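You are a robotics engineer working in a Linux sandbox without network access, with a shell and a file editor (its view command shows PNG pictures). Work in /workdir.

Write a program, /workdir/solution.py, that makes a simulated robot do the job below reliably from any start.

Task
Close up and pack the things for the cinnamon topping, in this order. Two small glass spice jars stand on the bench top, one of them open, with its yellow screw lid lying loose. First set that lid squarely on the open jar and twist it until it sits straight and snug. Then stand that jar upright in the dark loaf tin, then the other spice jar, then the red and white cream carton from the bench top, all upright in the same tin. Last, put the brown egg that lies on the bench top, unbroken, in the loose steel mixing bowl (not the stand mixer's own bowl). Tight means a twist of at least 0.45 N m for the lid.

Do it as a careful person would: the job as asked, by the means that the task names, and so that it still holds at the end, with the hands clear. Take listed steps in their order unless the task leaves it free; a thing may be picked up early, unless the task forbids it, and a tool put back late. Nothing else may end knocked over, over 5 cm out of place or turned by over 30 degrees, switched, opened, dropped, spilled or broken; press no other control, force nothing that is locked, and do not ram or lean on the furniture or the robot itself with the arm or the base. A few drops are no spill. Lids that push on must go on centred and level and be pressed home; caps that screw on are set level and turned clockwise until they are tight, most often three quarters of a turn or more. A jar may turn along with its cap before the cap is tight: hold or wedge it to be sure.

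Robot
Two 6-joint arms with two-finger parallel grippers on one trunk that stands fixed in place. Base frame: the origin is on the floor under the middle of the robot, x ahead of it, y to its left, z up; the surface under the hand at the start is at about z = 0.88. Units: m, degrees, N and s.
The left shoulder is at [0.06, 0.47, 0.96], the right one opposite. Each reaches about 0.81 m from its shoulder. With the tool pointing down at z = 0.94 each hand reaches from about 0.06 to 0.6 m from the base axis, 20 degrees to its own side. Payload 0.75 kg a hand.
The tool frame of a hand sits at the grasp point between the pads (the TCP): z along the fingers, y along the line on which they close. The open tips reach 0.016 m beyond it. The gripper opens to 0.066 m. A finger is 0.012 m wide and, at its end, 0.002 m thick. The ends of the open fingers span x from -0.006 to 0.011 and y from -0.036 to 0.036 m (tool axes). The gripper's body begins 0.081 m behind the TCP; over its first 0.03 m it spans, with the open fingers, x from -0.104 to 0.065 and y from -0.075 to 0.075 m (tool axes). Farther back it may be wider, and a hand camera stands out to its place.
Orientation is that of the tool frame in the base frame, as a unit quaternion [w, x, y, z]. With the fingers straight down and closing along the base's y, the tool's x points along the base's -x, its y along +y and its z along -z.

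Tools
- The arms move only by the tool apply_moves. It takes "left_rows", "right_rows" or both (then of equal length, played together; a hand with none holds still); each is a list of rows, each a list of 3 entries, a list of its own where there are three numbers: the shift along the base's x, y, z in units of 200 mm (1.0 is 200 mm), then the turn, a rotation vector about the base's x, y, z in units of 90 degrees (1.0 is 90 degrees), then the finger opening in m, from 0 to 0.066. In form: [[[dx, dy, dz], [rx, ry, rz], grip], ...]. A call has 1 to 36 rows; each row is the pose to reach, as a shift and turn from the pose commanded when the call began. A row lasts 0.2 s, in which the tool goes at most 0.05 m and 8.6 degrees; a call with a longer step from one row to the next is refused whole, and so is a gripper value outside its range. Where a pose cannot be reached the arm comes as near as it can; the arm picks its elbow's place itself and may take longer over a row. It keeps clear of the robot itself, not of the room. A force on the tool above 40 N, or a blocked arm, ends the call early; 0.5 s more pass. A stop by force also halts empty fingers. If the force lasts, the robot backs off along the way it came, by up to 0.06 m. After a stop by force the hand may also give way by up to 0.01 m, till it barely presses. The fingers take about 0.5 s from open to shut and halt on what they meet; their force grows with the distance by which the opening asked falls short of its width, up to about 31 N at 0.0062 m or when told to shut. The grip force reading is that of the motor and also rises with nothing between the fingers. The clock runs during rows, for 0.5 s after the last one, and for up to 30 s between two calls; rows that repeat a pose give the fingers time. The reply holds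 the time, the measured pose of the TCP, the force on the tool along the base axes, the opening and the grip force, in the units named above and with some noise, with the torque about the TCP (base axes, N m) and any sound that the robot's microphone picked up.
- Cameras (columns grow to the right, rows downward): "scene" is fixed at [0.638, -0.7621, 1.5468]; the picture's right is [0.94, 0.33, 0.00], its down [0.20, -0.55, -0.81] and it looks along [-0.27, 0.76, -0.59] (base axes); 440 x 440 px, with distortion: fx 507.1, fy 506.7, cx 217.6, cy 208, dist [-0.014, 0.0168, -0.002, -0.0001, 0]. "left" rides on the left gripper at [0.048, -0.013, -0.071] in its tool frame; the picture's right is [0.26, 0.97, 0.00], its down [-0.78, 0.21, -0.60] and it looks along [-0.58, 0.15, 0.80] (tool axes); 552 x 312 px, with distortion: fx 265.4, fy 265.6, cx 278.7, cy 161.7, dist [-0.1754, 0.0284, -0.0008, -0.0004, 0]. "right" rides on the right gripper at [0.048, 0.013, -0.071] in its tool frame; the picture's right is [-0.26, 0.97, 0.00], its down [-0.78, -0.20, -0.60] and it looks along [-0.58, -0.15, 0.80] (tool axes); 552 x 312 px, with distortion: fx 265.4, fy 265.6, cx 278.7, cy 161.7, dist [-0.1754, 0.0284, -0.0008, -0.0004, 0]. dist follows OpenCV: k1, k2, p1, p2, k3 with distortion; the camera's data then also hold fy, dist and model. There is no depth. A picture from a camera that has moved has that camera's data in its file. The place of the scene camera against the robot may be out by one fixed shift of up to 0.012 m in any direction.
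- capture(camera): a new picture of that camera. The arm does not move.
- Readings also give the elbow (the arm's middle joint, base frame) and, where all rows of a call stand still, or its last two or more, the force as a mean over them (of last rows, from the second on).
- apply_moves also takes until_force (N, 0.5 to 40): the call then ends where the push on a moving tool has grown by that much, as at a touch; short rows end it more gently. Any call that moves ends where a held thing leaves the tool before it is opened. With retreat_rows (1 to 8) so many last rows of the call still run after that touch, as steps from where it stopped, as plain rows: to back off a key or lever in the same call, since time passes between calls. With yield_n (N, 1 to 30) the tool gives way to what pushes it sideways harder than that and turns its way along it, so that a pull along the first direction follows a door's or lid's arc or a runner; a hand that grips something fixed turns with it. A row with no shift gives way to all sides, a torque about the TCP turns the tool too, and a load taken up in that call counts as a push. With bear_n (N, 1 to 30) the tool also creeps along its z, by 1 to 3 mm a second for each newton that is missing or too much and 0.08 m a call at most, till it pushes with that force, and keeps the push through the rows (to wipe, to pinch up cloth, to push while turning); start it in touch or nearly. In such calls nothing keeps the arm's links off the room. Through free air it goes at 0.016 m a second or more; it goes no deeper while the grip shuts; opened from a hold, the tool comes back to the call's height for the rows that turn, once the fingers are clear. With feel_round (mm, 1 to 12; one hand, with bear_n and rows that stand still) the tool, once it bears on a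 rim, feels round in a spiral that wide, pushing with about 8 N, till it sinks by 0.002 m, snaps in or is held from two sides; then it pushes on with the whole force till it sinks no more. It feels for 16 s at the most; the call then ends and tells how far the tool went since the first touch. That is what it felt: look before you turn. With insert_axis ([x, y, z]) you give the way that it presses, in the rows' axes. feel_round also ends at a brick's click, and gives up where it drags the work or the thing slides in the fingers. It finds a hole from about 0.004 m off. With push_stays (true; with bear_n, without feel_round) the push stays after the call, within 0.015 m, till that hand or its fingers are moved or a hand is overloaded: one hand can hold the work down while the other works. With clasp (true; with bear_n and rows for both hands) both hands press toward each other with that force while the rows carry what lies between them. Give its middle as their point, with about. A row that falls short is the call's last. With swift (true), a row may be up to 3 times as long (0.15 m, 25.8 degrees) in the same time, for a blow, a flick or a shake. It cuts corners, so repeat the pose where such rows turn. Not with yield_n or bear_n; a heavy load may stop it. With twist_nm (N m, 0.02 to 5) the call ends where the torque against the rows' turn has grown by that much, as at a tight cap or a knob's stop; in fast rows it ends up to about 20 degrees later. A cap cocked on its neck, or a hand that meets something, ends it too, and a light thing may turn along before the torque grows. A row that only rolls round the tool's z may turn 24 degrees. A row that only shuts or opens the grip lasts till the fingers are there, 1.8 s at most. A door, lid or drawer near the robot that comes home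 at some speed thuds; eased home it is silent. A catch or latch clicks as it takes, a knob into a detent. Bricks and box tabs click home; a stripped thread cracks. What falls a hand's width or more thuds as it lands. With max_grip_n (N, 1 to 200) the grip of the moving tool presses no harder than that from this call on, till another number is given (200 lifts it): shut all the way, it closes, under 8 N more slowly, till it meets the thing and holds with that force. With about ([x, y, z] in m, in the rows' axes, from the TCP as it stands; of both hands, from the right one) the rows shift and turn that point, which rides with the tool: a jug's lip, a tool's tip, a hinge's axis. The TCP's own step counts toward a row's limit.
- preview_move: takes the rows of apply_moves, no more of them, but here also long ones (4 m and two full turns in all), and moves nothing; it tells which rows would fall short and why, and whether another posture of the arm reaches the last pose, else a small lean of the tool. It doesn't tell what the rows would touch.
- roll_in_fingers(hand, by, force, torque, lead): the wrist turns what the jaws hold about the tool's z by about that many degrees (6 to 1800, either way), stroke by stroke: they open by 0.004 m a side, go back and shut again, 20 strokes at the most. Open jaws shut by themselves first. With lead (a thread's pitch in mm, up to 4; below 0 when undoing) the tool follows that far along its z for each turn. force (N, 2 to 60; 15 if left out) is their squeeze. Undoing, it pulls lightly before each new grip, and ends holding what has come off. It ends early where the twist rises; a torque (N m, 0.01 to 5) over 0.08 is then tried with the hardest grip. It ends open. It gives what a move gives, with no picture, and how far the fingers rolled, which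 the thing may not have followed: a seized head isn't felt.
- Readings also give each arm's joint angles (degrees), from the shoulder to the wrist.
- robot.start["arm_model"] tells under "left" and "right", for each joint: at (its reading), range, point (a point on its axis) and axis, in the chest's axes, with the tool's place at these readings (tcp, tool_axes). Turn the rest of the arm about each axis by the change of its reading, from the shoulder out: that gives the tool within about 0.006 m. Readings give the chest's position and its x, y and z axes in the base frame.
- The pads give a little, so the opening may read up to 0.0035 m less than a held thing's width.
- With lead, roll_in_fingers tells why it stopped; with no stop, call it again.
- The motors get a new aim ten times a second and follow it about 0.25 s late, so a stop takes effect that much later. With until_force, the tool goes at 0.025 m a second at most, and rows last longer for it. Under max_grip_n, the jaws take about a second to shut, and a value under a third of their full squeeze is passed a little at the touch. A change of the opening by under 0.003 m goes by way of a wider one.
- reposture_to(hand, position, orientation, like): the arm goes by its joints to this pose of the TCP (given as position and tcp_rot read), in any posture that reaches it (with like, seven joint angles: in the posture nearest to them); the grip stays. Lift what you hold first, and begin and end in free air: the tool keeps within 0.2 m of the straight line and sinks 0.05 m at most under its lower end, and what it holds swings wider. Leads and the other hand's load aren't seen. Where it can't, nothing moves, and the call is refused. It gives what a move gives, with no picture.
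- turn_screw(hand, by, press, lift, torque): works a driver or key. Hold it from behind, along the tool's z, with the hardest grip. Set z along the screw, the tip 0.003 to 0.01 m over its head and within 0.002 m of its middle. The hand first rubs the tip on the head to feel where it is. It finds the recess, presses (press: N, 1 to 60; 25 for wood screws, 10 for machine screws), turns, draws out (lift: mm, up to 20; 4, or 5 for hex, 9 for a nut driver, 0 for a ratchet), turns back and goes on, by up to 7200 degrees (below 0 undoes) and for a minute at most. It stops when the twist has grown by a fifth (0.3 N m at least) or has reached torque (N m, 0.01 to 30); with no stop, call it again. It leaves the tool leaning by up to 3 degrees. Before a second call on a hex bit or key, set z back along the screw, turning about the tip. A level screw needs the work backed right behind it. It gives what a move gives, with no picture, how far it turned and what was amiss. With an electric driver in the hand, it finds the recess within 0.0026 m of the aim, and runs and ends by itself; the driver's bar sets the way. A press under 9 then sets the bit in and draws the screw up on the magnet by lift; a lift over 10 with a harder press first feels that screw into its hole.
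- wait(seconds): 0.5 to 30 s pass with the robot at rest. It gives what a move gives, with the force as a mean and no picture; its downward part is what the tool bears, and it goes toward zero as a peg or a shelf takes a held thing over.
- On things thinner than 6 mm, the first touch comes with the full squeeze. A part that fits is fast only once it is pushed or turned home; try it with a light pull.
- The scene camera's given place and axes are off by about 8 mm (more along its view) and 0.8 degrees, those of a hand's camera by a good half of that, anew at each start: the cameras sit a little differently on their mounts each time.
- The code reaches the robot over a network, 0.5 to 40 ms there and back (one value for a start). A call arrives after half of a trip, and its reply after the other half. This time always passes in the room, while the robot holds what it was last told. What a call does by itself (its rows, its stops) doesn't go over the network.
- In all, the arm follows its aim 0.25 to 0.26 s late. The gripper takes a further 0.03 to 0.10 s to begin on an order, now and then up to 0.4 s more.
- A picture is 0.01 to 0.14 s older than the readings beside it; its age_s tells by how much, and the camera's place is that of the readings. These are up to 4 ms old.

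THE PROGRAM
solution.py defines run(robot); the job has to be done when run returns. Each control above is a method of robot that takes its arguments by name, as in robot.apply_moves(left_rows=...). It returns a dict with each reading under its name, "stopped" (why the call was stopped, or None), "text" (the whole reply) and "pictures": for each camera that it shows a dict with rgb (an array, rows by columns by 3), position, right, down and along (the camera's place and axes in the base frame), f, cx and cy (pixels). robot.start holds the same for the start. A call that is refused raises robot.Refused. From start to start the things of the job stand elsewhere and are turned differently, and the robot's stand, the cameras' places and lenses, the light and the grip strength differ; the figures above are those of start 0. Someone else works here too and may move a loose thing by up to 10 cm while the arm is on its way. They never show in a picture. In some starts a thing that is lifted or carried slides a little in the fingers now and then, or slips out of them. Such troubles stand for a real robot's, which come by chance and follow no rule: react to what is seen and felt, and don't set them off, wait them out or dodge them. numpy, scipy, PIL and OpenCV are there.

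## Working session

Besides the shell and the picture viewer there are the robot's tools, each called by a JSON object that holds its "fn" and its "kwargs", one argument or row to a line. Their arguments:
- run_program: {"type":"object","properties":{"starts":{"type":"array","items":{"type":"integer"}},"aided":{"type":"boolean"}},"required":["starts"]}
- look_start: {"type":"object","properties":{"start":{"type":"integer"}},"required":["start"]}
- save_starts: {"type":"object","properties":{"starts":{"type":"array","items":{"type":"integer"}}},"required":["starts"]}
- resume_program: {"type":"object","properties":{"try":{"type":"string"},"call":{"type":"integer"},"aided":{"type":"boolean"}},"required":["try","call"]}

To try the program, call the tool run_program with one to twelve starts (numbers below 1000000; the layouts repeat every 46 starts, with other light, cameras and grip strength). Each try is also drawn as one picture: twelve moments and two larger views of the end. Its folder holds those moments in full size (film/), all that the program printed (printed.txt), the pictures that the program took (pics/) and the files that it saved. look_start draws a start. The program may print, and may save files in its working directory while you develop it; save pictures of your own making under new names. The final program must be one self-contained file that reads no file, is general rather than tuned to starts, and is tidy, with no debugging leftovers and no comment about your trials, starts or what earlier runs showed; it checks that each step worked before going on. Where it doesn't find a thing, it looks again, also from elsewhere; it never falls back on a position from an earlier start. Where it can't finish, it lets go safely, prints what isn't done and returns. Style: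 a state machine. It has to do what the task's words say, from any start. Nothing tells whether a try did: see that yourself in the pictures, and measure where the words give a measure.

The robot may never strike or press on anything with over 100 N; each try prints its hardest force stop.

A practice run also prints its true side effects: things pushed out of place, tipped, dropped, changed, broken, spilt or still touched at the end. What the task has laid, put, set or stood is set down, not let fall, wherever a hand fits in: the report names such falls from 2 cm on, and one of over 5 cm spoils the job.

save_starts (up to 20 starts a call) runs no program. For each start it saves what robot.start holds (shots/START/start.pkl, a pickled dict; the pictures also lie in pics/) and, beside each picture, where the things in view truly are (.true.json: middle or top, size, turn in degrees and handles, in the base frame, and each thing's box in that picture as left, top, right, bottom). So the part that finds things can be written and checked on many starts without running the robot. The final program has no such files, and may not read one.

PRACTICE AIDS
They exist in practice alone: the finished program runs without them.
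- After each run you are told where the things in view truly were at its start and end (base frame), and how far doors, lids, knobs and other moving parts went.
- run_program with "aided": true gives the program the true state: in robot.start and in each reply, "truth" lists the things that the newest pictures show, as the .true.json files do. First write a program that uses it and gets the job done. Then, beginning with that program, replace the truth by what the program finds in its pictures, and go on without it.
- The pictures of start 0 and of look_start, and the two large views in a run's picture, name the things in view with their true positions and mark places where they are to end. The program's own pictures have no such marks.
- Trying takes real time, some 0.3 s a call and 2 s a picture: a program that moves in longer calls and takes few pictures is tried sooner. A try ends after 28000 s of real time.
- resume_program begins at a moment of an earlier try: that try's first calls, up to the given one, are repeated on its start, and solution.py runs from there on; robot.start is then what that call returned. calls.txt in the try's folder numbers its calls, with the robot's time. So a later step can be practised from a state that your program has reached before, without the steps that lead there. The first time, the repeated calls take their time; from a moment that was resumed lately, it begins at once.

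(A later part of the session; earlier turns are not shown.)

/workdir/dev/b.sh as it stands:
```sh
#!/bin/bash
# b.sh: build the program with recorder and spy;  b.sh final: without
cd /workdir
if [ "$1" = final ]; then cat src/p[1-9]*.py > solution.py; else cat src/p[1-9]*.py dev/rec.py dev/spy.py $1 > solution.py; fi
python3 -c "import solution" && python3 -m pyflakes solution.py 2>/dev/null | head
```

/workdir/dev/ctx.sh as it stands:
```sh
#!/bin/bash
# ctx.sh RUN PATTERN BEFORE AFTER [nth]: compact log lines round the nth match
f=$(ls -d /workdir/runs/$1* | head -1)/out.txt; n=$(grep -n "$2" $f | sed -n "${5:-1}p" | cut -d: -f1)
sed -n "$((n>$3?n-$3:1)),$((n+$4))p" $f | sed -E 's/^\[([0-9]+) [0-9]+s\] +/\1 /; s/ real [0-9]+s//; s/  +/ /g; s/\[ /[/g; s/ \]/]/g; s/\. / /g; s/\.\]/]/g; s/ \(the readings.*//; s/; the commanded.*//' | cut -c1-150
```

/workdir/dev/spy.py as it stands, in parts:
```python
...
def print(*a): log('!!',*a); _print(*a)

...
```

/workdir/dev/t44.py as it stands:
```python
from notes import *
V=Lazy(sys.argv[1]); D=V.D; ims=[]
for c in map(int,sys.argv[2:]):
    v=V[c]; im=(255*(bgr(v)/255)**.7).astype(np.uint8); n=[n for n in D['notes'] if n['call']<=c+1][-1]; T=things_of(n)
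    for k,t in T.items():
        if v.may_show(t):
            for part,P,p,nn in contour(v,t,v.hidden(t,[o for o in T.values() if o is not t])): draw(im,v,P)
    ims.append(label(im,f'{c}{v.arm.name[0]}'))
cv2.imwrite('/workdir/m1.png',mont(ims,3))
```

```bash
cd /workdir; cat dev/t72.py | head -40; python3 dev/t72.py 2>&1 | tail -8; python3 dev/t71.py 2>&1 | tail -8; python3 dev/t69.py 2>&1 | tail -20
```

```text
"""how far the jar moved between the lid's carry and the review"""
import glob,pickle,re,numpy as np
from scipy.spatial.transform import Rotation as R
out=[]
for d in sorted(glob.glob('/workdir/runs/0[2-9]*')):
    try: D=pickle.load(open(d+'/log.pkl','rb')); txt=open(d+'/out.txt').read()
    except Exception: continue
    if not D['start'].get('truth'): continue
    for m in re.finditer(r'\[(\d+) \d+s\] == set_down lid.*?\n((?:(?!==).*\n)*?)\[(\d+) \d+s\] == (\w+)',txt):
        a,b=int(m[1]),int(m[3])
        if m[4]!='review' or D['calls'][a-1][0]!='capture': continue
        hand=D['calls'][b][1].get('camera'); r=D['calls'][b-1][2]; p=np.array(r[hand+'_position'])
        def near(i,n='spice jar'): return min([t for t in D['calls'][i-1][2].get('truth') or [] if t['name']==n],key=lambda t:np.linalg.norm((t['centre']-p)[:2]),default=None)
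        j0,j1,l0=near(a),near(b+1),near(a,'lid')
        if not(j0 and j1 and l0) or np.linalg.norm((j0['centre']-p)[:2])>.03: continue
        w,x,y,z=r[hand+'_tcp_rot']; M=R.from_quat([x,y,z,w]).as_matrix(); dd=(np.array(j1['centre'])-j0['centre'])*1000
        q=D['calls'][a][2]
        g=re.findall(r'grip [lr] [\d.]+ w [\d.]+ [-\d.]+ \[(.*?)\]',m[2]); be=re.search(r'bench ([\d.]+)',txt)
        if not g or not be or 'start41429' in d and not d.split('/')[-1].startswith('038'): continue
        sj=re.findall(r'sight open jar.*?\] \[ ?([-\d. ]+)\] tilt',txt[:m.start()])
        z=float(g[-1].split()[2]); out.append((round((z-float(be[1]))*1000,1),round(abs(dd@M[:,1])),round(np.degrees(np.arccos(-M[2,2])))))
out.sort(); print(len(out)); print(*[f"{a}:{b}"+('L' if c>12 else '') for a,b,c in out])
134
103.2:2 103.4:1 103.4:2 103.7:3 104.2:0 104.9:0 105.1:1 105.9:0 106.2:1 106.2:2 106.8:1 107.0:1 107.3:0 107.4:1 107.8:1 108.0:0 108.1:1 108.1:2 108.2:0 108.2:1 108.3:1 108.5:1 108.5:1 108.5:2 108.6:0 108.7:0 108.7:0 108.7:1 108.8:0 108.8:1 108.8:1 108.9:0 108.9:0 108.9:0 108.9:1 108.9:7 109.0:0 109.0:2 109.0:5 109.1:0 109.1:1 109.2:0 109.2:1 109.3:1 109.3:2 109.3:3 109.4:0 109.4:1 109.4:2 109.4:16 109.4:91 109.5:1 109.5:1 109.5:1 109.5:2 109.5:8 109.6:0 109.6:2 109.7:1 109.7:3 109.8:0 109.8:0 109.8:8 109.9:0 109.9:0 109.9:1 109.9:1 109.9:12 110.0:1 110.0:2 110.1:0 110.1:0 110.1:6 110.1:7 110.2:0 110.3:0 110.3:0 110.3:0 110.3:1 110.3:2 110.3:2 110.4:0 110.4:2 110.5:1 110.5:1 110.5:1 110.5:1 110.5:1 110.5:2 110.6:0 110.6:1 110.6:1 110.6:1 110.6:2 110.6:2 110.7:0 110.7:0 110.7:1 110.8:0 110.8:2 110.9:0 110.9:1 111.0:2 111.1:2 111.2:0 111.2:1 111.2:11 111.3:2 111.4:0 111.5:0 111.5:1 111.5:3 111.5:3 111.6:1 111.6:1 111.8:0 112.0:2 112.0:3 112.2:1 112.2:1 112.3:4 112.5:1 112.6:1 112.9:3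 113.0:1 113.3:0 113.4:0 113.4:1 114.0:0 114.6:4 114.8:1 116.0:0 118.4:1 121.0:0
10.6 ns/024_start18 128 pecks 0 y,x [1.0, 11.0] dyaw -1 rel 58 w 0.0376 30.4 False
11.7 ns/031_start65 127 pecks 1 y,x [-11.0, -3.0] dyaw -5 rel 55 w 0.0375 28.2 False
12.1 038_start41431 87 pecks 4 y,x [-7.0, -10.0] dyaw -7 rel 57 w 0.0382 24.6 False
13.9 034_start23004 83 pecks 1 y,x [-12.0, -7.0] dyaw -12 rel 31 w 0.0378 32.2 False
16.6 038_start41430 83 pecks 1 y,x [16.0, -2.0] dyaw -6 rel 33 w 0.0379 27.9 False
33.5 ns/022_start11 139 pecks 0 y,x [-3.0, 1.0] dyaw 15 rel 169 w 0.0372 33.7 False
421.5 038_start41429 88 pecks 3 y,x [91.0, -55.0] dyaw 67 rel 61 w 0.0376 25.7 True
[(60, 0.0), (30, 1.0), (60, 1.0), (60, 1.4), (30, 2.2), (60, 2.2), (60, 3.0), (30, 3.2), (31, 0.0), (61, 0.0), (61, 1.0), (31, 1.0), (31, 1.4), (61, 1.4), (31, 2.0), (61, 2.0), (61, 2.0), (31, 2.2), (31, 2.2), (61, 2.8), (31, 2.8), (61, 2.8), (31, 4.5), (61, 5.0), (31, 13.9), (61, 421.5), (62, 0.0), (62, 1.0), (122, 1.4), (32, 1.4), (32, 1.4), (62, 1.4), (122, 2.0), (32, 2.0), (62, 2.2), (62, 2.8), (32, 3.2), (32, 3.2), (32, 3.6), (122, 4.1), (32, 4.2), (152, 5.4), (122, 6.1), (33, 0.0), (63, 1.0), (63, 2.0), (33, 3.6), (123, 3.6), (33, 4.1), (33, 5.1), (33, 16.6), (34, 0.0), (34, 1.4), (124, 2.0), (34, 2.2), (154, 3.0), (124, 4.0), (155, 2.2), (37, 7.1), (40, 2.2), (11, 1.4), (41, 3.0), (71, 4.1), (42, 1.0), (132, 1.0), (72, 1.4), (42, 1.4), (162, 2.0), (42, 2.0), (102, 6.4), (103, 0.0), (43, 1.0), (43, 3.0), (43, 3.6), (44, 1.4), (44, 2.8), (74, 3.0), (164, 3.2), (45, 0.0), (75, 1.4), (15, 1.4), (135, 2.0), (105, 2.0), (135, 2.2), (75, 2.2), (46, 1.0), (46, 1.0), (166, 1.0), (76, 3.0), (47, 2.2), (107, 7.0), (47, 8.2), (168, 1.0), (48, 2.2), (168, 2.2), (48, 3.2), (108, 3.2), (48, 4.2), (48, 7.8), (79, 6.3), (169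, 33.5), (110, 3.6), (55, 3.6), (25, 3.6), (55, 11.7), (56, 1.0), (26, 1.4), (56, 2.2), (146, 4.1), (27, 1.4), (57, 1.4), (57, 2.0), (57, 2.2), (57, 2.2), (57, 3.6), (147, 4.1), (57, 4.5), (57, 12.1), (28, 1.0), (28, 1.0), (28, 1.0), (28, 1.4), (58, 2.0), (28, 2.2), (28, 2.2), (58, 2.2), (28, 2.8), (58, 3.6), (58, 10.6), (59, 0.0), (29, 0.0), (59, 1.4), (59, 2.2), (29, 2.8), (29, 7.6)]
1.3 1.8 22 0.27
1.8 2.4 25 0.24
2.4 3 13 0.15
3 9 17 0.06
first offsets [0.45 0.33] [0.95 1.02] success at [0.31 0.07] [0.97 0.93]
tries Counter({1: 33, 'fail': 10, 3: 4, 2: 3, 4: 2, 5: 2})
031_start32 60 1 [([1.6, 0.6], 0), ([3.3, 0.3], 0), ([2.4, 1.8], 0), ([-0.2, -0.9], 1)]
032_start59 82 0 [([-0.6, 1.6], 0), ([0.3, 3.7], 0), ([1.1, 1.5], 0), ([0.0, 0.0], 0), ([1.0, 1.4], 0)]
032_start61 109 1 [([1.7, 1.8], 0), ([2.8, 0.9], 0), ([1.5, 3.4], 0), ([0.8, 2.0], 0), ([2.0, 1.0], 0)]
034_start23000 82 2 [([1.3, 0.0], 0), ([2.6, 0.6], 0), ([0.0, 2.8], 0), ([-0.9, 1.0], 0), ([0.2, -0.3], 1)]
034_start23019 121 0 [([0.6, 0.1], 0), ([2.7, 0.2], 0), ([1.7, 3.0], 0), ([0.8, 0.9], 0), ([2.4, -0.3], 0)]
034_start23019 176 2 [([0.4, -0.1], 0), ([3.2, 1.6], 0), ([0.3, 2.9], 0), ([-0.8, 0.8], 0), ([0.3, -0.0], 0)]
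034_start23019 224 3 [([0.2, -1.3], 0), ([1.8, -0.5], 0), ([1.6, 1.3], 0), ([0.1, -1.2], 0), ([0.7, -1.1], 0)]
034_start23019 271 3 [([0.8, -1.2], 0), ([3.0, 0.5], 0), ([1.2, 0.4], 0), ([-0.7, -1.3], 0), ([1.1, -1.1], 0)]
035_start18 85 1 [([-0.6, -0.3], 0), ([2.1, -0.5], 0), ([-0.7, 1.2], 0), ([-1.4, 0.0], 0), ([1.1, -1.7], 0)]
035_start23002 87 2 [([1.4, 1.4], 0), ([1.4, 1.2], 0), ([1.4, 2.9], 0), ([2.6, 1.3], 0), ([1.0, 2.1], 0)]
035_start23002 141 0 [([0.6, 1.9], 0), ([1.5, 3.4], 0), ([1.9, 2.7], 0), ([-0.6, 2.3], 0), ([1.0, 0.1], 0)]
035_start23018 84 2 [([0.5, 1.1], 0), ([3.3, 2.0], 0), ([0.5, 1.8], 0), ([-1.3, 0.5], 0), ([0.7, -1.3], 0)]
035_start23018 129 1 [([1.5, 1.4], 0), ([3.0, 1.1], 0), ([1.1, 3.4], 0), ([-0.2, 1.8], 0), ([2.0, 0.6], 1)]
035_start46 85 1 [([1.5, 0.3], 0), ([2.7, 0.8], 0), ([0.6, 1.6], 0), ([-0.1, 0.6], 1)]
```

```bash
cd /workdir; cat src/p8_job.py
```

```text
# ---------------------------------------------------------------------------------------------
# The job as a state machine: each state returns the next one
# ---------------------------------------------------------------------------------------------

# A thing to move, a function that gives its goals and their costs (none for the egg), and what it goes in or on.
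Errand = collections.namedtuple("Errand", "name goals destination")


class Job(Scout):
    """survey -> choose, which takes up the first open step, and to which every step comes back by review:

        choose -> [find_neck] -> pick -> carry -> set_down -> review     a jar, the lid or the carton
        choose -> hold_jar -> tighten ... -> release_jar -> review       the lid is screwed tight
        choose -> pick -> carry_egg -> review                            the egg
        choose -> pick -> slide -> review                                the bowl, into reach and back
        choose -> seek -> choose                                         a thing is lost

    A state whose check fails leads to recover, and too many of those to give_up.
    """

    MOST_SETBACKS, MOST_ATTEMPTS = 30, 12
    AWKWARD = {"lid": 15, "egg": 50}  # the cost of a plan from which the thing is first moved to a better place
    # Torque readings, which hold about 0.08 N m of the wrist's own friction, and degrees of turn.
    SNUG, ENOUGH, TIGHT, FIRM = 0.4, 0.53, 0.58, 0.68
    LEAST_TURN, MOST_TURN = 100, 800

    def __init__(self, robot):
        super().__init__(robot)
        self.holder, self.turner = self.hands
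        self.overview, self.surveyed, self.bowl_home = [], False, None
        self.turned, self.tight, self.egg_fell = None, False, False
        self.hand, self.errand, self.transfer = self.turner, None, None
        self.attempts = collections.Counter()

    def run(self):
        state = self.survey
        while state:
            try:
                state = state()
            except Exception as trouble:  # a failed check, a refused call or a fault: none may leave the hands shut
                print(f"{type(trouble).__name__} in {state.__name__}: {trouble}")
                self.attempts["recovery"] += 1
                state = self.recover if self.attempts["recovery"] <= self.MOST_SETBACKS else self.give_up
        print("Not done: " + "; ".join(self.steps_left()) if self.steps_left() else "The job is done.")

    def is_in(self, name, vessel):
        return name in self.things and vessel in self.things and self.things[vessel].holds(self.things[name])

    def packed(self, name):
        return self.is_in(name, "tin") and self.things[name].upright()

    def bowl_at_home(self):
        return self.bowl_home is None or norm(self.things["bowl"].pose[:3, 3] - self.bowl_home) < 0.04

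    def steps_left(self):
        steps = {"screw the lid on tight": self.tight,
                 **{f"stand the {name} in the tin": self.packed(name) for name in TIN_SLOTS},
                 "put the egg in the bowl unharmed": self.is_in("egg", "bowl") and not self.egg_fell,
                 "slide the bowl back to its place": self.bowl_at_home(),
                 **{f"find the {name}": False for name in sorted(self.lost)}}
        return [step for step, done in steps.items() if not done]

    # ----- States: looking and deciding -----

    def survey(self):
        """Calibrate the arms, then find the bench and everything on it."""
        views = self.overview = self.overview + self.tour()
        if calibrate([hand.arm for hand in self.hands], views) < 150:
            raise Setback("too little is seen to calibrate the arms")
        self.things.clear()
        for name in SHAPES:
            self.find(name, views, nearby=False)
        missing = [name for name in SHAPES if name not in self.things]
        if missing:
            raise Setback("not seen: " + ", ".join(missing))
        self.room.bench = np.median([thing.foot() for thing in self.things.values()])
        self.things.update({name: self.room.resting(name) for name in self.things})
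        self.room.edge, self.surveyed = Plan(views, self.room.bench).front_edge(), True
        return self.choose

    def review(self):
        """Stand back and see how things stand after a step."""
        views = [self.look(self.hand)]
        for hand in sorted(self.hands, key=lambda hand: -hand.pose()[2, 3]):
            self.park(hand, self.things[self.errand.name].middle())
        views += [self.look(hand) for hand in self.hands]
        showing = self.in_view(self.errand.name, views)
        if showing:
            self.sight(self.errand.name, showing)
        self.track(views, self.errand.name)
        return self.choose

    def seek(self):
        """Look all over the bench for what is lost, checking first that nothing stands in a false place."""
        self.attempts.update("seek " + name for name in self.lost)
        views = self.tour()
        self.track(views)
        for name in sorted(self.lost):
            self.find(name, views, nearby=False)
        return self.choose

    def choose(self):
        """Take up the first step that is still open."""
        if any(self.attempts["seek " + name] < 2 for name in self.lost):
            return self.seek
        if not self.tight:
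            return self.choose_capping()
        for name in TIN_SLOTS:
            if not self.packed(name):
                return self.begin(Errand(name, lambda: tin_goals(self.room, name), "tin"))
        if not self.is_in("egg", "bowl"):
            return self.choose_egg()
        if not self.bowl_at_home():
            return self.begin(Errand("bowl", self.bowl_back_goals, None))
        return None

    def choose_capping(self):
        """From when the lid is seen on the neck, it and the jar count as one thing."""
        jar = self.things["open jar"]
        if self.turned is not None and "lid" in self.things and self.room.lid_on_jar():
            jar.shape = LIDDED_JAR
            del self.things["lid"]
        if not jar.upright() or capping_costs(self.room, self.holder, self.turner, jar.pose[None, :3, 3])[0] > 14:
            return self.begin(self.jar_to_edge())
        return self.begin(Errand("lid", self.neck_goals, "open jar")) if "lid" in self.things else self.hold_jar

    def choose_egg(self):
        """A bowl that is too far off, or in the egg's way, is slid nearer first and slid back afterward."""
        room, hand, bowl = self.room, self.turner, self.things["bowl"]
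        in_reach = plan_egg_release(room, hand, 0.006 * UP, bowl)[2] < 8
        if (in_reach and np.isfinite(pick_costs(room, hand, "egg").min())) or self.attempts["bowl"] > 3:
            return self.begin(Errand("egg", None, "bowl"))
        near_goals = bowl_near_goals(room, hand)
        if near_goals[1].min() > 25 and not self.attempts["egg"]:
            return self.begin(self.aside("egg"))
        if self.bowl_home is None:
            self.bowl_home = bowl.pose[:3, 3].copy()
        return self.begin(Errand("bowl", lambda: near_goals, None))

    def begin(self, errand):
        """Plan how to pick a thing so that it can be brought to its goal, or else a detour that makes it easier."""
        self.attempts[errand.name] += 1
        if self.attempts[errand.name] > self.MOST_ATTEMPTS or self.lost & {errand.name, errand.destination}:
            return self.give_up
        self.errand, self.transfer = errand, self.plan(errand)
        limit = self.AWKWARD.get(errand.name, np.inf) if self.attempts[errand.name] < 3 else np.inf
        if not self.transfer or self.transfer.cost > limit:
            for detour in [self.aside(errand.name)] + ([] if self.transfer else self.make_room(errand.name)):
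                transfer = self.plan(detour)
                if transfer:
                    self.errand, self.transfer = detour, transfer
                    break
        if not self.transfer:
            raise Setback(f"there is no way to move the {errand.name}")
        self.hand, self.attempts["carry"] = self.transfer.hand, 0
        return self.find_neck if self.errand.destination == "open jar" else self.pick

    def plan(self, errand):
        if errand.goals:
            return plan_transfer(self.room, self.hands, errand.name, *errand.goals())
        costs = pick_costs(self.room, self.turner, "egg")
        best = costs.argmin()
        return Transfer(costs[best], self.turner, GRIPS[EGG].poses[best]) if np.isfinite(costs[best]) else None

    def aside(self, name, step=None):
        """To put a thing on the bench a step away, as a rule toward the side from which it is best handled."""
        place, side = self.things[name].middle(), 0.2 if name in ("other jar", "carton") else -0.2
        place += [0.0, np.clip(side - place[1], -0.05, 0.05), 0.0] if step is None else step
        return Errand(name, lambda: bench_goals(self.room, self.hands, name, place), None)

    def make_room(self, name):
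        """Errands that take loose things away from beside a thing, the nearest first."""
        offsets = {other: (thing.middle() - self.things[name].middle()) * [1, 1, 0]
                   for other, thing in self.things.items()
                   if not (other == name or other in self.lost or thing.shape.hollow or self.packed(other))}
        return [self.jar_to_edge() if other == "open jar" and not self.tight else self.aside(other, 0.1 * unit(offset))
                for other, offset in sorted(offsets.items(), key=lambda item: norm(item[1])) if norm(offset) < 0.13]

    def jar_to_edge(self):
        return Errand("open jar", lambda: capping_goals(self.room, self.holder, self.turner), None)

    def neck_goals(self):
        return standing_goals(self.room, "lid", [self.room.seat()[:3, 3]], [0.0], skip=["open jar"])

    def bowl_back_goals(self):
        way_out = unit(self.things["bowl"].pose[:3, 3] - self.bowl_home)
        left_over = np.array([0.0, 0.01, 0.02, 0.03])
        return bowl_goals(self.room, self.bowl_home + left_over[:, None] * way_out, 100 * left_over)

    # ----- States: moving a thing -----

    def close_on(self, hand, name, tool, grip, stand_off):
        """Go in along the fingers to a grasp and shut them."""
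        hand.settle(backed(tool, stand_off), 0.003)
        if not hand.approach(tool, tool[:3, 2], 0.0015):
            hand.move(backed(tool, stand_off))
            raise Setback(f"the fingers met something on the way to the {name}")
        hand.set_grip(0.0, max_grip_n=grip.force)
        thing, tool = self.things[name], hand.pose()
        if not grip.fits(hand.width()):
            hand.set_grip(grip.before)
            hand.move(backed(tool, stand_off))
            raise Setback(f"the fingers missed the {name}")
        if not thing.shape.hollow:
            thing.pose = shifted(thing.pose, tool[:3, 1] * ((tool[:3, 3] - thing.middle()) @ tool[:3, 1]))
        hand.load, hand.grasp = name, np.linalg.inv(thing.pose) @ tool

    def find_neck(self):
        """Measure the jar from where its lid is to be put on, as the lid will hide the neck then."""
        hand, planned = self.hand, self.things["open jar"].middle()
        hand.grip = GRIPS[LID].before
        self.swing(hand, shifted(self.transfer.goal @ self.transfer.grasp, 0.025 * UP))
        as_planned = self.spot(hand, "open jar") and norm(self.things["open jar"].middle() - planned) < 0.012
        return self.pick if as_planned else self.choose

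    def pick(self):
        """Look at the thing from close by, grip it and lift it."""
        hand, name, grasp = self.hand, self.errand.name, self.transfer.grasp
        grip, planned = GRIPS[self.things[name].shape], self.things[name].middle()
        hand.grip = grip.before
        self.park(self.other(hand), self.things[self.errand.destination or name].middle())
        self.swing(hand, backed(self.things[name].pose @ grasp, grip.stand_off))
        if not self.spot(hand, name) or norm(self.things[name].middle() - planned) > 0.012:
            return self.choose
        self.close_on(hand, name, self.things[name].pose @ grasp, grip, grip.stand_off)
        if name == "bowl":
            return self.slide
        hand.load_view, hand.aloft = self.look(hand), True
        hand.move(self.transfer.way[0] if self.transfer.way else shifted(hand.pose(), 0.015 * UP), step=0.015)
        return self.carry if self.errand.goals else self.carry_egg

    def check_load(self):
        """Check that the thing is still well held, and that its destination is still in its place."""
        hand = self.hand
        if not GRIPS[self.things[hand.load].shape].fits(hand.width()):
            raise Setback(f"the {hand.load} has left the fingers")
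        own, destination = self.look(hand), self.errand.destination
        if self.track_load(hand, own) > 0.015 and self.attempts[hand.load] < 5:
            self.put_down(hand)
            raise Setback(f"the {hand.load} has slid in the fingers")
        over = destination and norm((self.things[destination].middle() - hand.pose()[:3, 3])[:2]) < 0.1
        jar = self.things["open jar"]
        self.track([own, self.look(self.other(hand))], destination if over else None)
        if destination in self.lost or (destination == "open jar" and self.things["open jar"] is not jar):
            raise Setback(f"the {destination} is not where it was")

    def carry(self):
        """Bring the held thing over its goal, which is planned anew from each look."""
        hand = self.hand
        for _ in range(5):
            self.check_load()
            self.transfer = plan_transfer(self.room, [hand], hand.load, *self.errand.goals(), hand.grasp)
            if not self.transfer:
                raise Setback(f"there is no way to bring the {hand.load} to its place")
            shift, rotation = difference(self.transfer.way[-1], hand.pose())
            if norm(shift) < 0.015 and norm(rotation) < 0.3:
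                return self.set_down
            hand.move(*self.transfer.way, step=0.02)
        raise Setback(f"the {hand.load} does not stay over its place")

    def press(self, end):
        """Go on down to about this pose with the held thing. Returns whether it is borne there."""
        hand = self.hand
        for depth in np.arange(0.003, 0.02, 0.005):
            level = hand.pose()[2, 3]
            hand.move(shifted(end, -depth * UP), step=0.006, free=False)
            if hand.pose()[2, 3] > max(level - 0.003, end[2, 3] - depth + 0.004):
                return True
        return False

    def lower(self, end):
        return self.hand.approach(shifted(end, 0.018 * UP), -UP, 0.002) and self.press(end)

    def seat_lid(self, end):
        """Lower the lid on the neck; where it lands on the rim, it is lifted and tried a little to the side."""
        hand = self.hand
        for aside in [0.0, *ring(0.0014, 0.0, 6)]:
            goal = shifted(end, aside)
            if not hand.approach(shifted(goal, 0.018 * UP), -UP, 0.001):
                return False
            hand.move(shifted(goal, 0.003 * UP), step=0.005, free=False)
            if hand.pose()[2, 3] < end[2, 3] + 0.008:
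                return self.press(goal) and hand.pose()[2, 3] < end[2, 3] + 0.005
        return False

    def let_go(self, hand):
        """Take the load off the arm and open the fingers just clear of the thing."""
        hand.relax()
        hand.aloft = False
        if hand.load:
            self.things[hand.load].pose, hand.load = hand.pose() @ np.linalg.inv(hand.grasp), None
        hand.set_grip(np.clip(hand.width() + 0.014, hand.grip, OPEN), max_grip_n=200.0)

    def withdraw(self, hand):
        """Take the open fingers off the thing: upward as far as the arm reaches, or back if they lie level."""
        tool = hand.pose()
        goals = [shifted(tool, 0.075 * UP), backed(shifted(tool, 0.045 * UP), 0.035), backed(tool, HOLD_BACK)]
        for goal in goals if tool[2, 2] < -0.3 else goals[::-1]:
            if hand.joint_path([goal]) is not None:
                hand.move(goal, step=0.015)
                break

    def set_down(self):
        """Lower the thing until it is borne, and only then let it go."""
        hand, name, above = self.hand, self.errand.name, self.transfer.way[-1]
        capping, end = self.errand.destination == "open jar", self.transfer.goal @ hand.grasp
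        hand.settle(above, 0.003)
        if not (self.seat_lid(end) if capping else self.lower(end)):
            hand.move(above)
            raise Setback(f"the {name} does not come to rest in its place")
        self.let_go(hand)
        self.things[name].pose = self.transfer.goal
        if capping:
            self.turned = 0.0
        self.withdraw(hand)
        return self.review

    def slide(self):
        """Slide the bowl along the bench by its rim."""
        hand = self.hand
        end = at_level(self.transfer.goal @ hand.grasp, hand.pose()[2, 3])
        hand.move(end, step=0.008)
        self.room.shift("bowl", difference(self.transfer.goal, self.things["bowl"].pose)[0])
        self.let_go(hand)
        self.things["bowl"].pose = self.transfer.goal
        hand.move(backed(hand.pose(), 0.05), step=0.015)
        return self.review

    def carry_egg(self):
        """Bring the egg over the bowl, look again, and put it on the bottom."""
        hand = self.hand
        for _ in range(2):
            self.check_load()
            egg_in_tool = apply(np.linalg.inv(hand.grasp), EGG.middle)
            end, drop, cost = plan_egg_release(self.room, hand, egg_in_tool, self.things["bowl"])
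            if np.isinf(cost):
                raise Setback("the bowl is out of reach")
            self.swing(hand, hand.arm.forward(hand.arm.postures(end)[0] + 0.2 * RISE))
        above, level = hand.pose()[2, 3], end[2, 3]
        hand.dip(level + 0.015)
        if hand.pose()[2, 3] > level + 0.028:
            hand.dip(above)
            raise Setback("the hand met the bowl")
        hand.dip(level - 0.004 - drop, free=False)
        self.let_go(hand)
        self.things["egg"].pose = make_pose(self.things["bowl"].pose[:3, 3] + FLOOR * UP)
        hand.dip(above)
        return self.review

    # ----- States: screwing the lid on -----

    def hold_jar(self):
        """Grip the jar from the side, so that it cannot turn with its lid."""
        hand = self.hand = self.holder
        self.errand = Errand("open jar", None, None)
        self.attempts["hold"] += 1
        if self.attempts["hold"] > 6:
            return self.give_up
        hand.grip, jar = OPEN, self.things["open jar"].pose
        tool = hold_options(self.room, hand, jar[None, :3, 3])[0][0]
        self.swing(hand, backed(tool, HOLD_BACK))
        if not self.spot(hand, "open jar"):
            return self.choose
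        tool = shifted(tool, difference(self.things["open jar"].pose, jar)[0])
        self.close_on(hand, "open jar", tool, JAR_GRIP, HOLD_BACK)
        hand.relax()
        return self.tighten

    def torque(self):
        return self.readings[self.turner.name + "_wrist_torque"][2]

    def spin(self, degrees, step, **options):
        """Turn the last joint of the turning hand; clockwise from above is positive."""
        hand, angles = self.turner, np.linspace(0.0, np.radians(degrees), int(abs(degrees) / step) + 1)[1:]
        return hand.play([hand.aim + [0.0, 0.0, 0.0, 0.0, 0.0, angle] for angle in angles], **options)

    def twist(self):
        """Turn the gripped lid as far as the wrist goes. Returns whether it came to sit snug."""
        while self.turner.read_angles()[5] < np.radians(110):
            before = self.turner.read_angles()[5]
            stopped = self.spin(45, 3, twist_nm=self.SNUG)
            self.turned += np.degrees(self.turner.read_angles()[5] - before)
            if "torque" in (stopped or "") or self.torque() > self.SNUG:
                return True
            if stopped:
                raise Setback(f"the twist was stopped: {stopped}")
        return False

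    def firm_up(self):
        """Turn on in small steps until the lid is firm or the jar turns along. Returns the highest torque."""
        peak = 0.0
        for _ in range(10):
            self.spin(2.5, 2.5)
            peak = max(peak, self.torque())
            if peak > self.FIRM:
                break
        return peak

    def grip_lid(self):
        """Grip the lid from above, with the wrist wound back, and press it lightly on the neck."""
        hand, grip = self.turner, GRIPS[LID]
        hand.grip = grip.before
        axes = np.array([tool_axes(heading, 0) for heading in AROUND])
        tools = make_pose(self.room.seat()[:3, 3] + LID_HOLD * UP, axes)
        first = np.abs(hand.arm.postures(tools)[0][:, 5] + np.radians(145)).argmin()
        self.swing(hand, backed(tools[first], 0.04))
        if not self.sight("open jar", [self.look(hand)]):
            raise Setback("the lid is not seen on the jar")
        self.close_on(hand, "open jar", make_pose(self.room.seat()[:3, 3] + LID_HOLD * UP, axes[first]), grip, 0.04)
        hand.move(shifted(hand.pose(), -0.008 * UP), free=False)

    def tighten(self):
        """One stroke on the lid. A lid that binds at once is cocked; one that never binds is off the thread."""
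        self.grip_lid()
        snug = self.twist()
        if snug and self.turned < self.LEAST_TURN:
            self.spin(-self.turned, 3)
        elif snug:
            self.attempts["firm up"] += 1
            self.tight = self.firm_up() > (self.TIGHT if self.attempts["firm up"] < 3 else self.ENOUGH)
        jar, self.turner.load = self.things["open jar"], None
        jar.pose[:2, 3], jar.shape = self.turner.pose()[:2, 3], JAR if self.tight else LIDDED_JAR
        self.holder.grasp = np.linalg.inv(jar.pose) @ self.holder.pose()
        self.let_go(self.turner)
        self.withdraw(self.turner)
        if self.tight:
            return self.release_jar
        if self.attempts["firm up"] > 4:
            return self.give_up
        if self.turned < self.LEAST_TURN or (self.turned > self.MOST_TURN and not snug):
            self.turned = None
            raise Setback("the lid does not run on its thread")
        return self.tighten

    def release_jar(self):
        """Leave the jar standing well on the bench."""
        hand, jar = self.holder, self.things["open jar"]
        self.park(self.turner)
        inward = np.array([self.room.edge + 0.036 - jar.pose[0, 3], 0.0, 0.0])
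        free = self.room.gaps(shifted(jar.pose, inward), JAR.skin, ["open jar"], False).min() > 0.01
        if inward[0] > 0.005 and free and hand.joint_path([shifted(hand.pose(), inward)]) is not None:
            hand.move(shifted(hand.pose(), inward), step=0.005)
        hand.grip = OPEN
        self.let_go(hand)
        self.withdraw(hand)
        return self.review

    # ----- States: after a setback -----

    def carrying(self, hand):
        return hand.aloft and GRIPS[self.things[hand.load].shape].fits(hand.width())

    def put_down(self, hand):
        """Lower what the hand carries until something bears it."""
        while self.carrying(hand):
            level = hand.pose()[2, 3]
            hand.move(shifted(hand.pose(), -0.015 * UP), step=0.006, free=False)
            hand.aloft = hand.pose()[2, 3] < level - 0.004

    def get_clear(self, hand):
        """Open a hand that bears nothing and take it away from the things."""
        name = hand.load
        if not hand.grip:
            self.let_go(hand)
        if name:
            self.things[name] = self.room.resting(name)
        if hand.pose()[2, 3] < self.room.bench + 0.2:
            self.withdraw(hand)

    def recover(self):
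        """Go on with a thing that is still held, or put it aside; else get clear and look again."""
        if not self.surveyed:
            return self.survey if self.tours < 3 else self.give_up
        if self.carrying(self.hand):
            self.attempts["carry"] += 1
            if self.attempts["carry"] > 2 or self.hand.load == "lid" or self.errand.destination in self.lost:
                self.errand = self.aside(self.hand.load)
            if self.attempts["carry"] < 6:
                return self.carry if self.errand.goals else self.carry_egg
            self.put_down(self.hand)
        self.egg_fell |= self.hand.load == "egg" and self.hand.aloft and self.hand.pose()[2, 3] > self.room.bench + 0.08
        for hand in (self.turner, self.holder):
            self.get_clear(hand)
        if self.things["open jar"].shape is LIDDED_JAR:
            self.things["open jar"].shape, self.things["lid"] = OPEN_JAR, Thing(LID, self.room.seat())
        return self.review

    def give_up(self):
        """Put down what is held and take the hands away."""
        for hand in (self.turner, self.holder):
            for step in (self.put_down, self.get_clear, self.park):
                    step(hand)


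def run(robot):
    Job(robot).run()
```

```bash
cd /workdir; sed 's#runs/0\[2-9\]\*#runs/046*#' dev/t72.py > dev/t73.py; python3 dev/t73.py; cat dev/t69.py | head -30; for d in runs/046*; do echo $d; grep -E "Setback|set_down lid" $d/out.txt | head; done
```

```text
11
103.2:2 103.4:1 103.4:2 103.7:3 104.2:0 104.9:0 105.1:1 105.9:0 106.2:1 106.2:2 110.5:1
"""lid descents: offset from the neck by truth, and outcome"""
from notes import *
import re
rows=[]
for d in sorted(glob.glob('/workdir/runs/03[1245]_start*')):
    run=d.split('/')[-1]; D=pickle.load(open(d+'/log.pkl','rb'))
    if not D['start'].get('truth'): continue
    L=open(d+'/out.txt').read().split('\n'); last=None
    for i,l in enumerate(L):
        m=re.search(r'^\[(\d+).* load lid .*\] \[([^\]]*)\] tilt',l)
        if m:
            last=int(m.group(1)); hand=[k for k in L[:i] if ' err ' in k and '  r [' in k][-1]; hp=np.array(hand.split('r [')[1].split(']')[0].split(),float)
        if '== set_down lid' in l and hp[2]>1 :
            tr=D['calls'][last-1][2].get('truth') or []
            lid=[t for t in tr if t['name']=='lid' and norm(np.array(t['centre'])-hp)<.03]; jar=[t for t in tr if t['name']=='spice jar' and norm(np.array(t['centre'][:2])-hp[:2])<.02]
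            if not lid or not jar: continue
            off=np.array(lid[0]['centre'][:2])-hp[:2]-jar[0]['centre'][:2]; out=[]
            for k in L[i+1:]:
                if '==' in k or 'grip' in k: break
                if 'press' in k:
                    p=np.array(k.split('r [')[1].split(']')[0].split(),float); ez=float(k.split('err [')[1].split(']')[0].split()[2])
                    ok=ez<5; out.append(((p[:2]+off)*1000,ok))
                    if ok: break
            rows.append((run,last,out,lid[0].get('tilt')))
A=[(norm(o),ok) for r in rows for o,ok in r[2]]
for lo,hi in ((0,.8),(.8,1.3),(1.3,1.8),(1.8,2.4),(2.4,3),(3,9)):
    s=[ok for d,ok in A if lo<=d<hi]; print(lo,hi,len(s),np.mean(s).round(2))
print('first offsets',np.mean([r[2][0][0] for r in rows],0),np.std([r[2][0][0] for r in rows],0),'success at',np.mean([o for r in rows for o,ok in r[2] if ok],0),np.std([o for r in rows for o,ok in r[2] if ok],0))
print('tries',collections.Counter(len(r[2]) if r[2][-1][1] else 'fail' for r in rows))
for r in rows:
runs/046_start11
[63 153s] == set_down lid real 388s
runs/046_start18
[93 186s] == set_down lid real 507s
runs/046_start23004
[84 177s] == set_down lid real 374s
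runs/046_start23012
[86 180s] == set_down lid real 435s
runs/046_start23019
[95 202s] !! Setback in carry: the open jar is not where it was
[100 204s] == set_down lid real 532s
[126 241s] == set_down lid real 600s
runs/046_start3
[85 180s] == set_down lid real 462s
runs/046_start41402
[87 181s] == set_down lid real 492s
runs/046_start41421
[87 182s] == set_down lid real 478s
runs/046_start41429
[88 186s] == set_down lid real 452s
runs/046_start41430
[83 176s] == set_down lid real 416s
runs/046_start41431
[99 197s] == set_down lid real 535s
runs/046_start65
[91 200s] !! Setback in carry: the open jar is not where it was
[96 203s] == set_down lid real 554s
[121 239s] == set_down lid real 624s
```

```bash
cd /workdir; dev/ctx.sh 046_start65 "Setback" 30 10 2>/dev/null | cut -c1-220; ls runs/046_start65
```

```text
68 truth spice jar [0.298, -0.025, 0.93] 44.0 0
69 l [0.2683 0.3787 1.1705] err [-1.7 -1.3 0.5] 0.5 F [-1 2 -6] w 0.0659 
70 r [0.2703 -0.3813 1.1672] err [0.2 -1.2 -2.8] 0.4 F [8 -0 8] w 0.0564 
72 sight open jar [68] d [2.3 0.8 0.7] [0.3013 -0.0292 0.8833] tilt0 s0.60 
72 track open jar [68] d [-0 -0 0] 0.61 wide [0 1 -1] 0.59
72 == choose open jar
72 == find_neck lid
73 r [0.3023 -0.0289 1.0161] err [1 0.3 1.8] 0.3 F [-6 -12 -3] w 0.0594 
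74 sight open jar [74] d [0.8 0.7 -1.1] [0.3021 -0.0284 0.8822] tilt0 s0.63 
74 == pick lid
74 plan right cost 6.9 lean 0 h 0.017 q [54 19 95 -0 66 -6] goal [0.3013 -0.0292 0.9723]
75 r [0.3132 -0.1236 0.966] err [0.4 -0.3 1.4] 0.5 F [-1 1 7] w 0.0594 
76 sight lid [76] d [-0.9 -0.6 -0.4] [0.3119 -0.124 0.8821] tilt0 s0.65 
77 r [0.3105 -0.1218 0.9098] err [-1.4 2.2 -1.4] 0.3 F [2 0 6] w 0.0594 
78 r [0.3119 -0.1247 0.8992] err [0 -0.7 0] 0.4 F [0 2 6] w 0.0594 
79 grip r 0.0 w 0.0373 28.0 [0.3126 -0.1257 0.8987] 
81 r [0.3132 -0.1234 1.023] err [0.4 0 -0.3] 0.2 F [2 2 -8] w 0.0373 
81 == carry lid
82 truth lid [0.31, -0.118, 1.014] -91.0 0
82 load lid [82] w 0.0373 slid(tool) [0.5 2.2 -0.2] [0 0.9 -0] [0.3115 -0.1218 1.0067] tilt1 s0.68 print - sank -0
83 stays open jar False [82, 83] 0.19 mark 0.13
83 SEARCH open jar
84 l [0.4113 0.2459 1.1722] err [1.1 0.6 -2] 0.6 F [-18 7 -14] w 0.0659 
86 l [0.229 0.1488 1.1636] err [-0.6 -1.1 2] 0.3 F [8 -11 11] w 0.0659 
87 truth lid [0.31, -0.117, 1.017] -91.0 1
88 l [0.1919 0.022 1.1496] err [0.4 -1.2 -0.8] 0.2 F [-6 25 -18] w 0.0659 
90 l [0.2693 0.3822 1.1703] err [-0.6 2.2 0.4] 0.6 F [8 0 10] w 0.0659 
91 track open jar [85, 87, 89] d [-1 0 1] 0.69 wide [-1 -0 -0] 0.66
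91 stays open jar True [85, 87, 89] 0.69 mark 0.88
91 sight open jar [85, 87, 89] d [-1.1 0.2 1.2] [0.3011 -0.0283 0.8835] tilt0 s0.66 
91 !! Setback in carry: the open jar is not where it was
91 == recover lid
91 == carry lid
92 load lid [92] w 0.0373 slid(tool) [0.1 -0.4 0] [-0 -1.3 0] [0.3115 -0.1208 1.0123] tilt1 s0.69 print - sank 0
94 r [0.3061 -0.1798 1.0282] err [-0.3 1.5 -0.4] 0.3 F [11 14 4] w 0.0373 
95 truth lid [0.304, -0.174, 1.019] -91.0 1
95 load lid [95] w 0.0373 slid(tool) [-0.3 -0.1 0.6] [0 0.5 -0] [0.3049 -0.1784 1.0113] tilt0 s0.69 print - sank 1
96 == set_down lid
97 r [0.3073 -0.1849 0.9304] err [1.2 -3.4 0.9] 0.4 F [0 1 6] w 0.0373 
98 r [0.3059 -0.1804 0.9187] err [-0.1 1.2 1.2] 0.1 F [0 1 6] w 0.0373 
99 r [0.3058 -0.1814 0.8984] err [-0.3 0.2 2] 0.4 F [2 2 16] w 0.0373 press 
calls.txt
film
film.png
log.pkl
out.txt
pics
printed.txt
solution.py
```

```bash
cd /workdir; cat src/p7_scout.py; python3 dev/t44.py 046_start65 82 83 >/dev/null 2>&1; ls -la m1.png
```

```text
# ---------------------------------------------------------------------------------------------
# Keeping track of the things
# ---------------------------------------------------------------------------------------------

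SHAPES = {"tin": TIN, "bowl": BOWL, "carton": CARTON, "other jar": JAR, "lid": LID, "open jar": OPEN_JAR, "egg": EGG}
MIDDLE = np.array([0.42, 0.0, NOMINAL_BENCH])  # where an idle hand looks

# Poses (x, y, z, heading, lean, roll) that show the whole bench and work every joint.
TOUR = {"left": [(0.20, 0.51, 1.18, 5, 30, 75), (0.26, 0.37, 1.17, -20, 30, 85), (0.27, 0.29, 1.16, -70, -5, 0),
                 (0.21, 0.30, 1.14, -55, 35, -50), (0.34, 0.31, 1.29, -70, 40, -80), (0.45, 0.14, 1.21, -50, 35, -45),
                 (0.27, 0.18, 1.20, -30, 35, 0), (0.20, 0.07, 1.24, -50, 40, 0), (0.21, 0.07, 1.17, -50, 20, 0),
                 (0.18, 0.02, 1.10, -15, 20, -45), (0.24, 0.08, 1.18, 10, 20, 0)],
        "right": [(0.18, -0.24, 1.25, 25, 35, 80), (0.50, -0.24, 1.16, -20, 30, 35), (0.47, -0.25, 1.17, 50, 25, 85),
                  (0.47, -0.20, 1.25, 5, 40, 0), (0.43, -0.12, 1.19, 10, 35, 0), (0.42, -0.14, 1.11, -25, 5, 0),
                  (0.22, -0.05, 1.16, 10, 25, 15), (0.30, -0.18, 1.14, -15, -15, -30),
                  (0.29, -0.19, 1.13, 10, 25, -65), (0.42, -0.19, 1.18, 60, 10, -40), (0.30, -0.19, 1.24, 35, 15, 0)]}
TOUR_CHANGES = np.array([(0, 0, 0, 0, 0, 0), (0.02, -0.02, 0.02, 15, -10, 0), (0.02, 0.02, 0, -15, -5, 0)])


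class Scout:
    """Moves the hands through free air and keeps the picture of the room up to date."""

    SEEN = 0.38  # the score from which a fit is trusted as a measurement

    def __init__(self, robot):
        self.readings = dict(robot.start)
        self.hands = [Hand(robot, name, self.readings) for name in HANDS]
        self.room = Room()
        self.things = self.room.things
        self.tours, self.false_alarms, self.lost = 0, collections.Counter(), set()

    def other(self, hand):
        return self.hands[1 - self.hands.index(hand)]

    def look(self, hand):
        view, other = hand.look(), self.other(hand)
        view.other_hand = [carried(other.pose(), spheres) for spheres in (finger_spheres(other.width()), BODY_SPHERES)]
        return view

    def travel(self, hand, goal):
        spheres = loaded_spheres(self.things[hand.load].shape, hand.grasp) if hand.load else gripper_spheres(OPEN)
        path = plan_swing(self.room, hand, goal, spheres, self.other(hand), [hand.load])
        if path is None:
            raise Setback(f"the {hand.name} hand has no free way")
        hand.run(path)
        if hand.load:
            self.things[hand.load].pose = hand.pose() @ np.linalg.inv(hand.grasp)

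    def park(self, hand, target=None):
        """Take a free hand out of the way, facing the target if there is one."""
        goal = lookout(hand, MIDDLE if target is None else target)
        shift, rotation = difference(goal, hand.pose())
        if not hand.load and (norm(shift) > 0.02 or (target is not None and norm(rotation) > 0.15)):
            self.travel(hand, goal)

    def swing(self, hand, goal):
        self.park(self.other(hand))
        self.travel(hand, goal)

    def look_from(self, poses_of):
        """Pictures by each free hand from those poses, listed by the given function, that it can get to."""
        views = []
        for hand in [hand for hand in self.hands if not hand.load]:
            for pose in poses_of(hand):
                with contextlib.suppress(Setback):
                    self.swing(hand, pose)
                    views.append(self.look(hand))
            self.park(hand)
        return views

    def tour(self):
        """Pictures of the whole bench, taken from other places each time."""
        aside = TOUR_CHANGES[self.tours % len(TOUR_CHANGES)]
        self.tours += 1
        return self.look_from(lambda hand: [make_pose(row[:3], tool_axes(*row[3:])) for row in TOUR[hand.name] + aside])

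    def in_view(self, name, views):
        thing, others = self.things[name], self.room.others(name)
        points = apply(thing.pose, thing.shape.skin[:, :3])
        points = points[points[:, 2] > thing.middle()[2]]
        return [view for view in views if norm(thing.middle() - view.position) < 0.75
                and view.shows(view.project(points), view.hidden(thing, others)).mean() > 0.7]

    def refit(self, name, views, shift=0.012):
        thing = self.room.resting(name)
        degrees = 800 * shift if thing.shape.symmetry or not thing.upright() else 0.0
        rounds = (1.0, 0.3, 0.08) if shift < 0.02 else (1.0, 0.4, 0.15, 0.04)
        return fit(thing, views, bench_moves(shift, degrees, 0.003), self.room.others(name), rounds)

    def marked(self, name, views, aside=0.0):
        """How much more of a thing's colour shows where it should than round about."""
        thing = self.things[name]
        if not thing.shape.mark:
            return 0.0
        colour, height, radius = thing.shape.mark

        def share(view, size):
            pixels = view.project(apply(thing.pose, height * UP) + aside + ring(size * radius, 0.0, 12))
            shown = view.shows(pixels, view.fingers)
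            return sample(view.colours[colour], pixels[None])[0] @ shown / max(shown.sum(), 4)

        return max(np.median([share(view, 0.5) - share(view, 2.4) for view in views]), 0.0)

    def confirms(self, name, views, seen, lenient=True):
        """Whether a fit near a thing's place shows it there. Each needless search for it lowers the bar."""
        least = seen.shape.chance - 0.06 * lenient * self.false_alarms[name]
        return (seen.score + 0.3 * self.marked(name, views) > least
                and seen.score > self.refit(name, views, 0.03).score - 0.15)

    def sight(self, name, views):
        """Measure anew where a thing is, near its last place. Returns whether it is seen there."""
        seen = self.refit(name, views)
        there = self.confirms(name, views, seen)
        if there:
            self.things[name] = seen if seen.score > self.SEEN else self.things[name]
            self.lost.discard(name)
        return there

    def stays(self, name, views, lenient=True):
        """Whether the views show a thing in its place. What lies in the bowl may have rolled a little."""
        if name in self.room.within("bowl")[1:]:
            if max(self.marked(name, views, aside) for aside in [0.0, *ring(0.02, 0.0, 8)]) > 0.4:
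                return True
        return self.confirms(name, views, self.refit(name, views, 0.007), lenient)

    def find(self, name, views, nearby=True):
        """Look for a thing in the views, near its last place or all over the bench. Returns whether it is found."""
        known = self.things.get(name)
        shape = known.shape if known else SHAPES[name]
        others = self.room.others(*self.room.within(name)) if known else self.room.others()
        plan = Plan(views, self.room.bench, *((known.middle()[:2], (0.26, 0.26)) if nearby else ()))
        found = [thing for rest in shape.rests() for thing in plan.find(shape, others, rest)]
        if known:
            found.append(self.refit(name, views))
        if known and name == "lid":
            found.append(fit(Thing(LID, self.room.seat()), views, bench_moves(0.012, 0.0, 0.003)))
        found = [thing for thing in found if thing.score > shape.chance_anywhere + (0.0 if thing.upright() else 0.1)]
        if not found:
            return False
        best = max(found, key=lambda thing: thing.score)
        if known:
            self.room.shift(name, best.pose[:3, 3] - known.pose[:3, 3])
        self.things[name] = best
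        self.lost.discard(name)
        return True

    def search(self, name):
        """Look from several sides for a thing that may not be where it was. If it is not found, it is lost."""
        target = self.things[name].middle()
        views = self.look_from(lambda hand: viewpoints(self.room, hand, target) + [lookout(hand, target)])
        showing = self.in_view(name, views)
        self.lost.add(name)
        if showing and self.stays(name, showing, lenient=False):
            self.sight(name, showing)
            self.lost.discard(name)
        else:
            self.find(name, views)
        self.false_alarms[name] += name not in self.lost and norm(self.things[name].middle() - target) < 0.012

    def spot(self, hand, name):
        """Measure a thing from where the hand is, or else search for it. Returns whether it was in its place."""
        there = self.sight(name, [self.look(hand)])
        if not there:
            self.search(name)
        return there

    def track(self, views, needed=None):
        """Check that the things in view are still in their places, and search for those that are not."""
        unseen = self.lost | {hand.load for hand in self.hands}
        for name in [name for name in self.things if name not in unseen]:
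            showing = self.in_view(name, views)
            if (showing or name == needed) and not self.stays(name, showing or views):
                self.search(name)

    def track_load(self, hand, view):
        """See how the held thing sits in the fingers, in which it may have slid or turned. Returns how far it sank."""
        tool, thing = hand.pose(), self.things[hand.load]
        thing.pose = tool @ np.linalg.inv(hand.grasp)
        x, y, z = tool[:3, :3].T
        moves = np.r_[np.c_[[0.004 * x, 0.003 * y, 0.005 * z], np.zeros((3, 3))], [np.r_[0.0, 0.0, 0.0, 0.1 * y]]]
        slide = slide_by_print(thing, hand.load_view, view) if thing.shape.height > 0.08 else None
        slides = np.arange(0.0, max(thing.top() - tool[2, 3], 0.0) + 0.016, 0.009) if slide is None else [slide]
        guesses = [Thing(thing.shape, shifted(thing.pose, -slide * UP)) for slide in slides]
        fits = [fit(guess, [view], moves, self.room.others(hand.load), (1.0, 0.5, 0.2, 0.08)) for guess in guesses]
        best = max(fits, key=lambda seen: seen.score * seen.shown / (seen.shown + 60) + 0.06 * (seen is fits[0]))
        best = self.things[hand.load] = best if best.score > self.SEEN else guesses[0]
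        hand.grasp, hand.load_view = np.linalg.inv(best.pose) @ tool, view
        return thing.middle()[2] - best.middle()[2]
-rw-r--r-- 1 agent agent 483655 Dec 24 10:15 m1.png
```

View /workdir/m1.png

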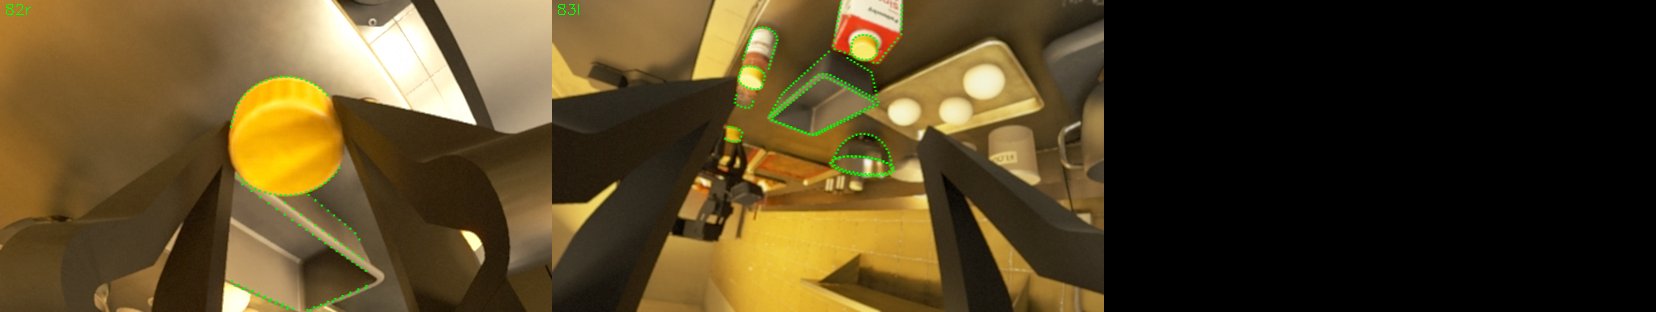

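```bash
cd /workdir; cp -r src dev/v37_src; dev/b.sh; for d in runs/03[678]*; do n=${d##*start}; echo -n "$n($((n%46))) "; done; echo; for d in runs/046*; do echo -n "$(awk '/== set_down lid/{f=1;c=0} f&&/press/{c++} f&&/grip/{printf c" ";f=0}' $d/out.txt)| "; done; python3 -c "print([46*1300+l for l in (0,1,2,4,5,6,7,8,9,10,13,14)])"
```

```text
15(15) 23002(2) 23007(7) 23010(10) 23018(18) 23025(25) 27(27) 28(28) 4(4) 46(0) 4621(21) 62(16) 32201(1) 32203(3) 32205(5) 32208(8) 32209(9) 32211(11) 32213(13) 32214(14) 32217(17) 32220(20) 32222(22) 32224(24) 41400(0) 41402(2) 41406(6) 41407(7) 41410(10) 41412(12) 41421(21) 41426(26) 41429(29) 41430(30) 41431(31) 41432(32) 
3 | 3 | 3 | 3 | 2 6 | 3 | 3 | 6 | 8 | 3 | 6 | 2 3 | [59800, 59801, 59802, 59804, 59805, 59806, 59807, 59808, 59809, 59810, 59813, 59814]
```

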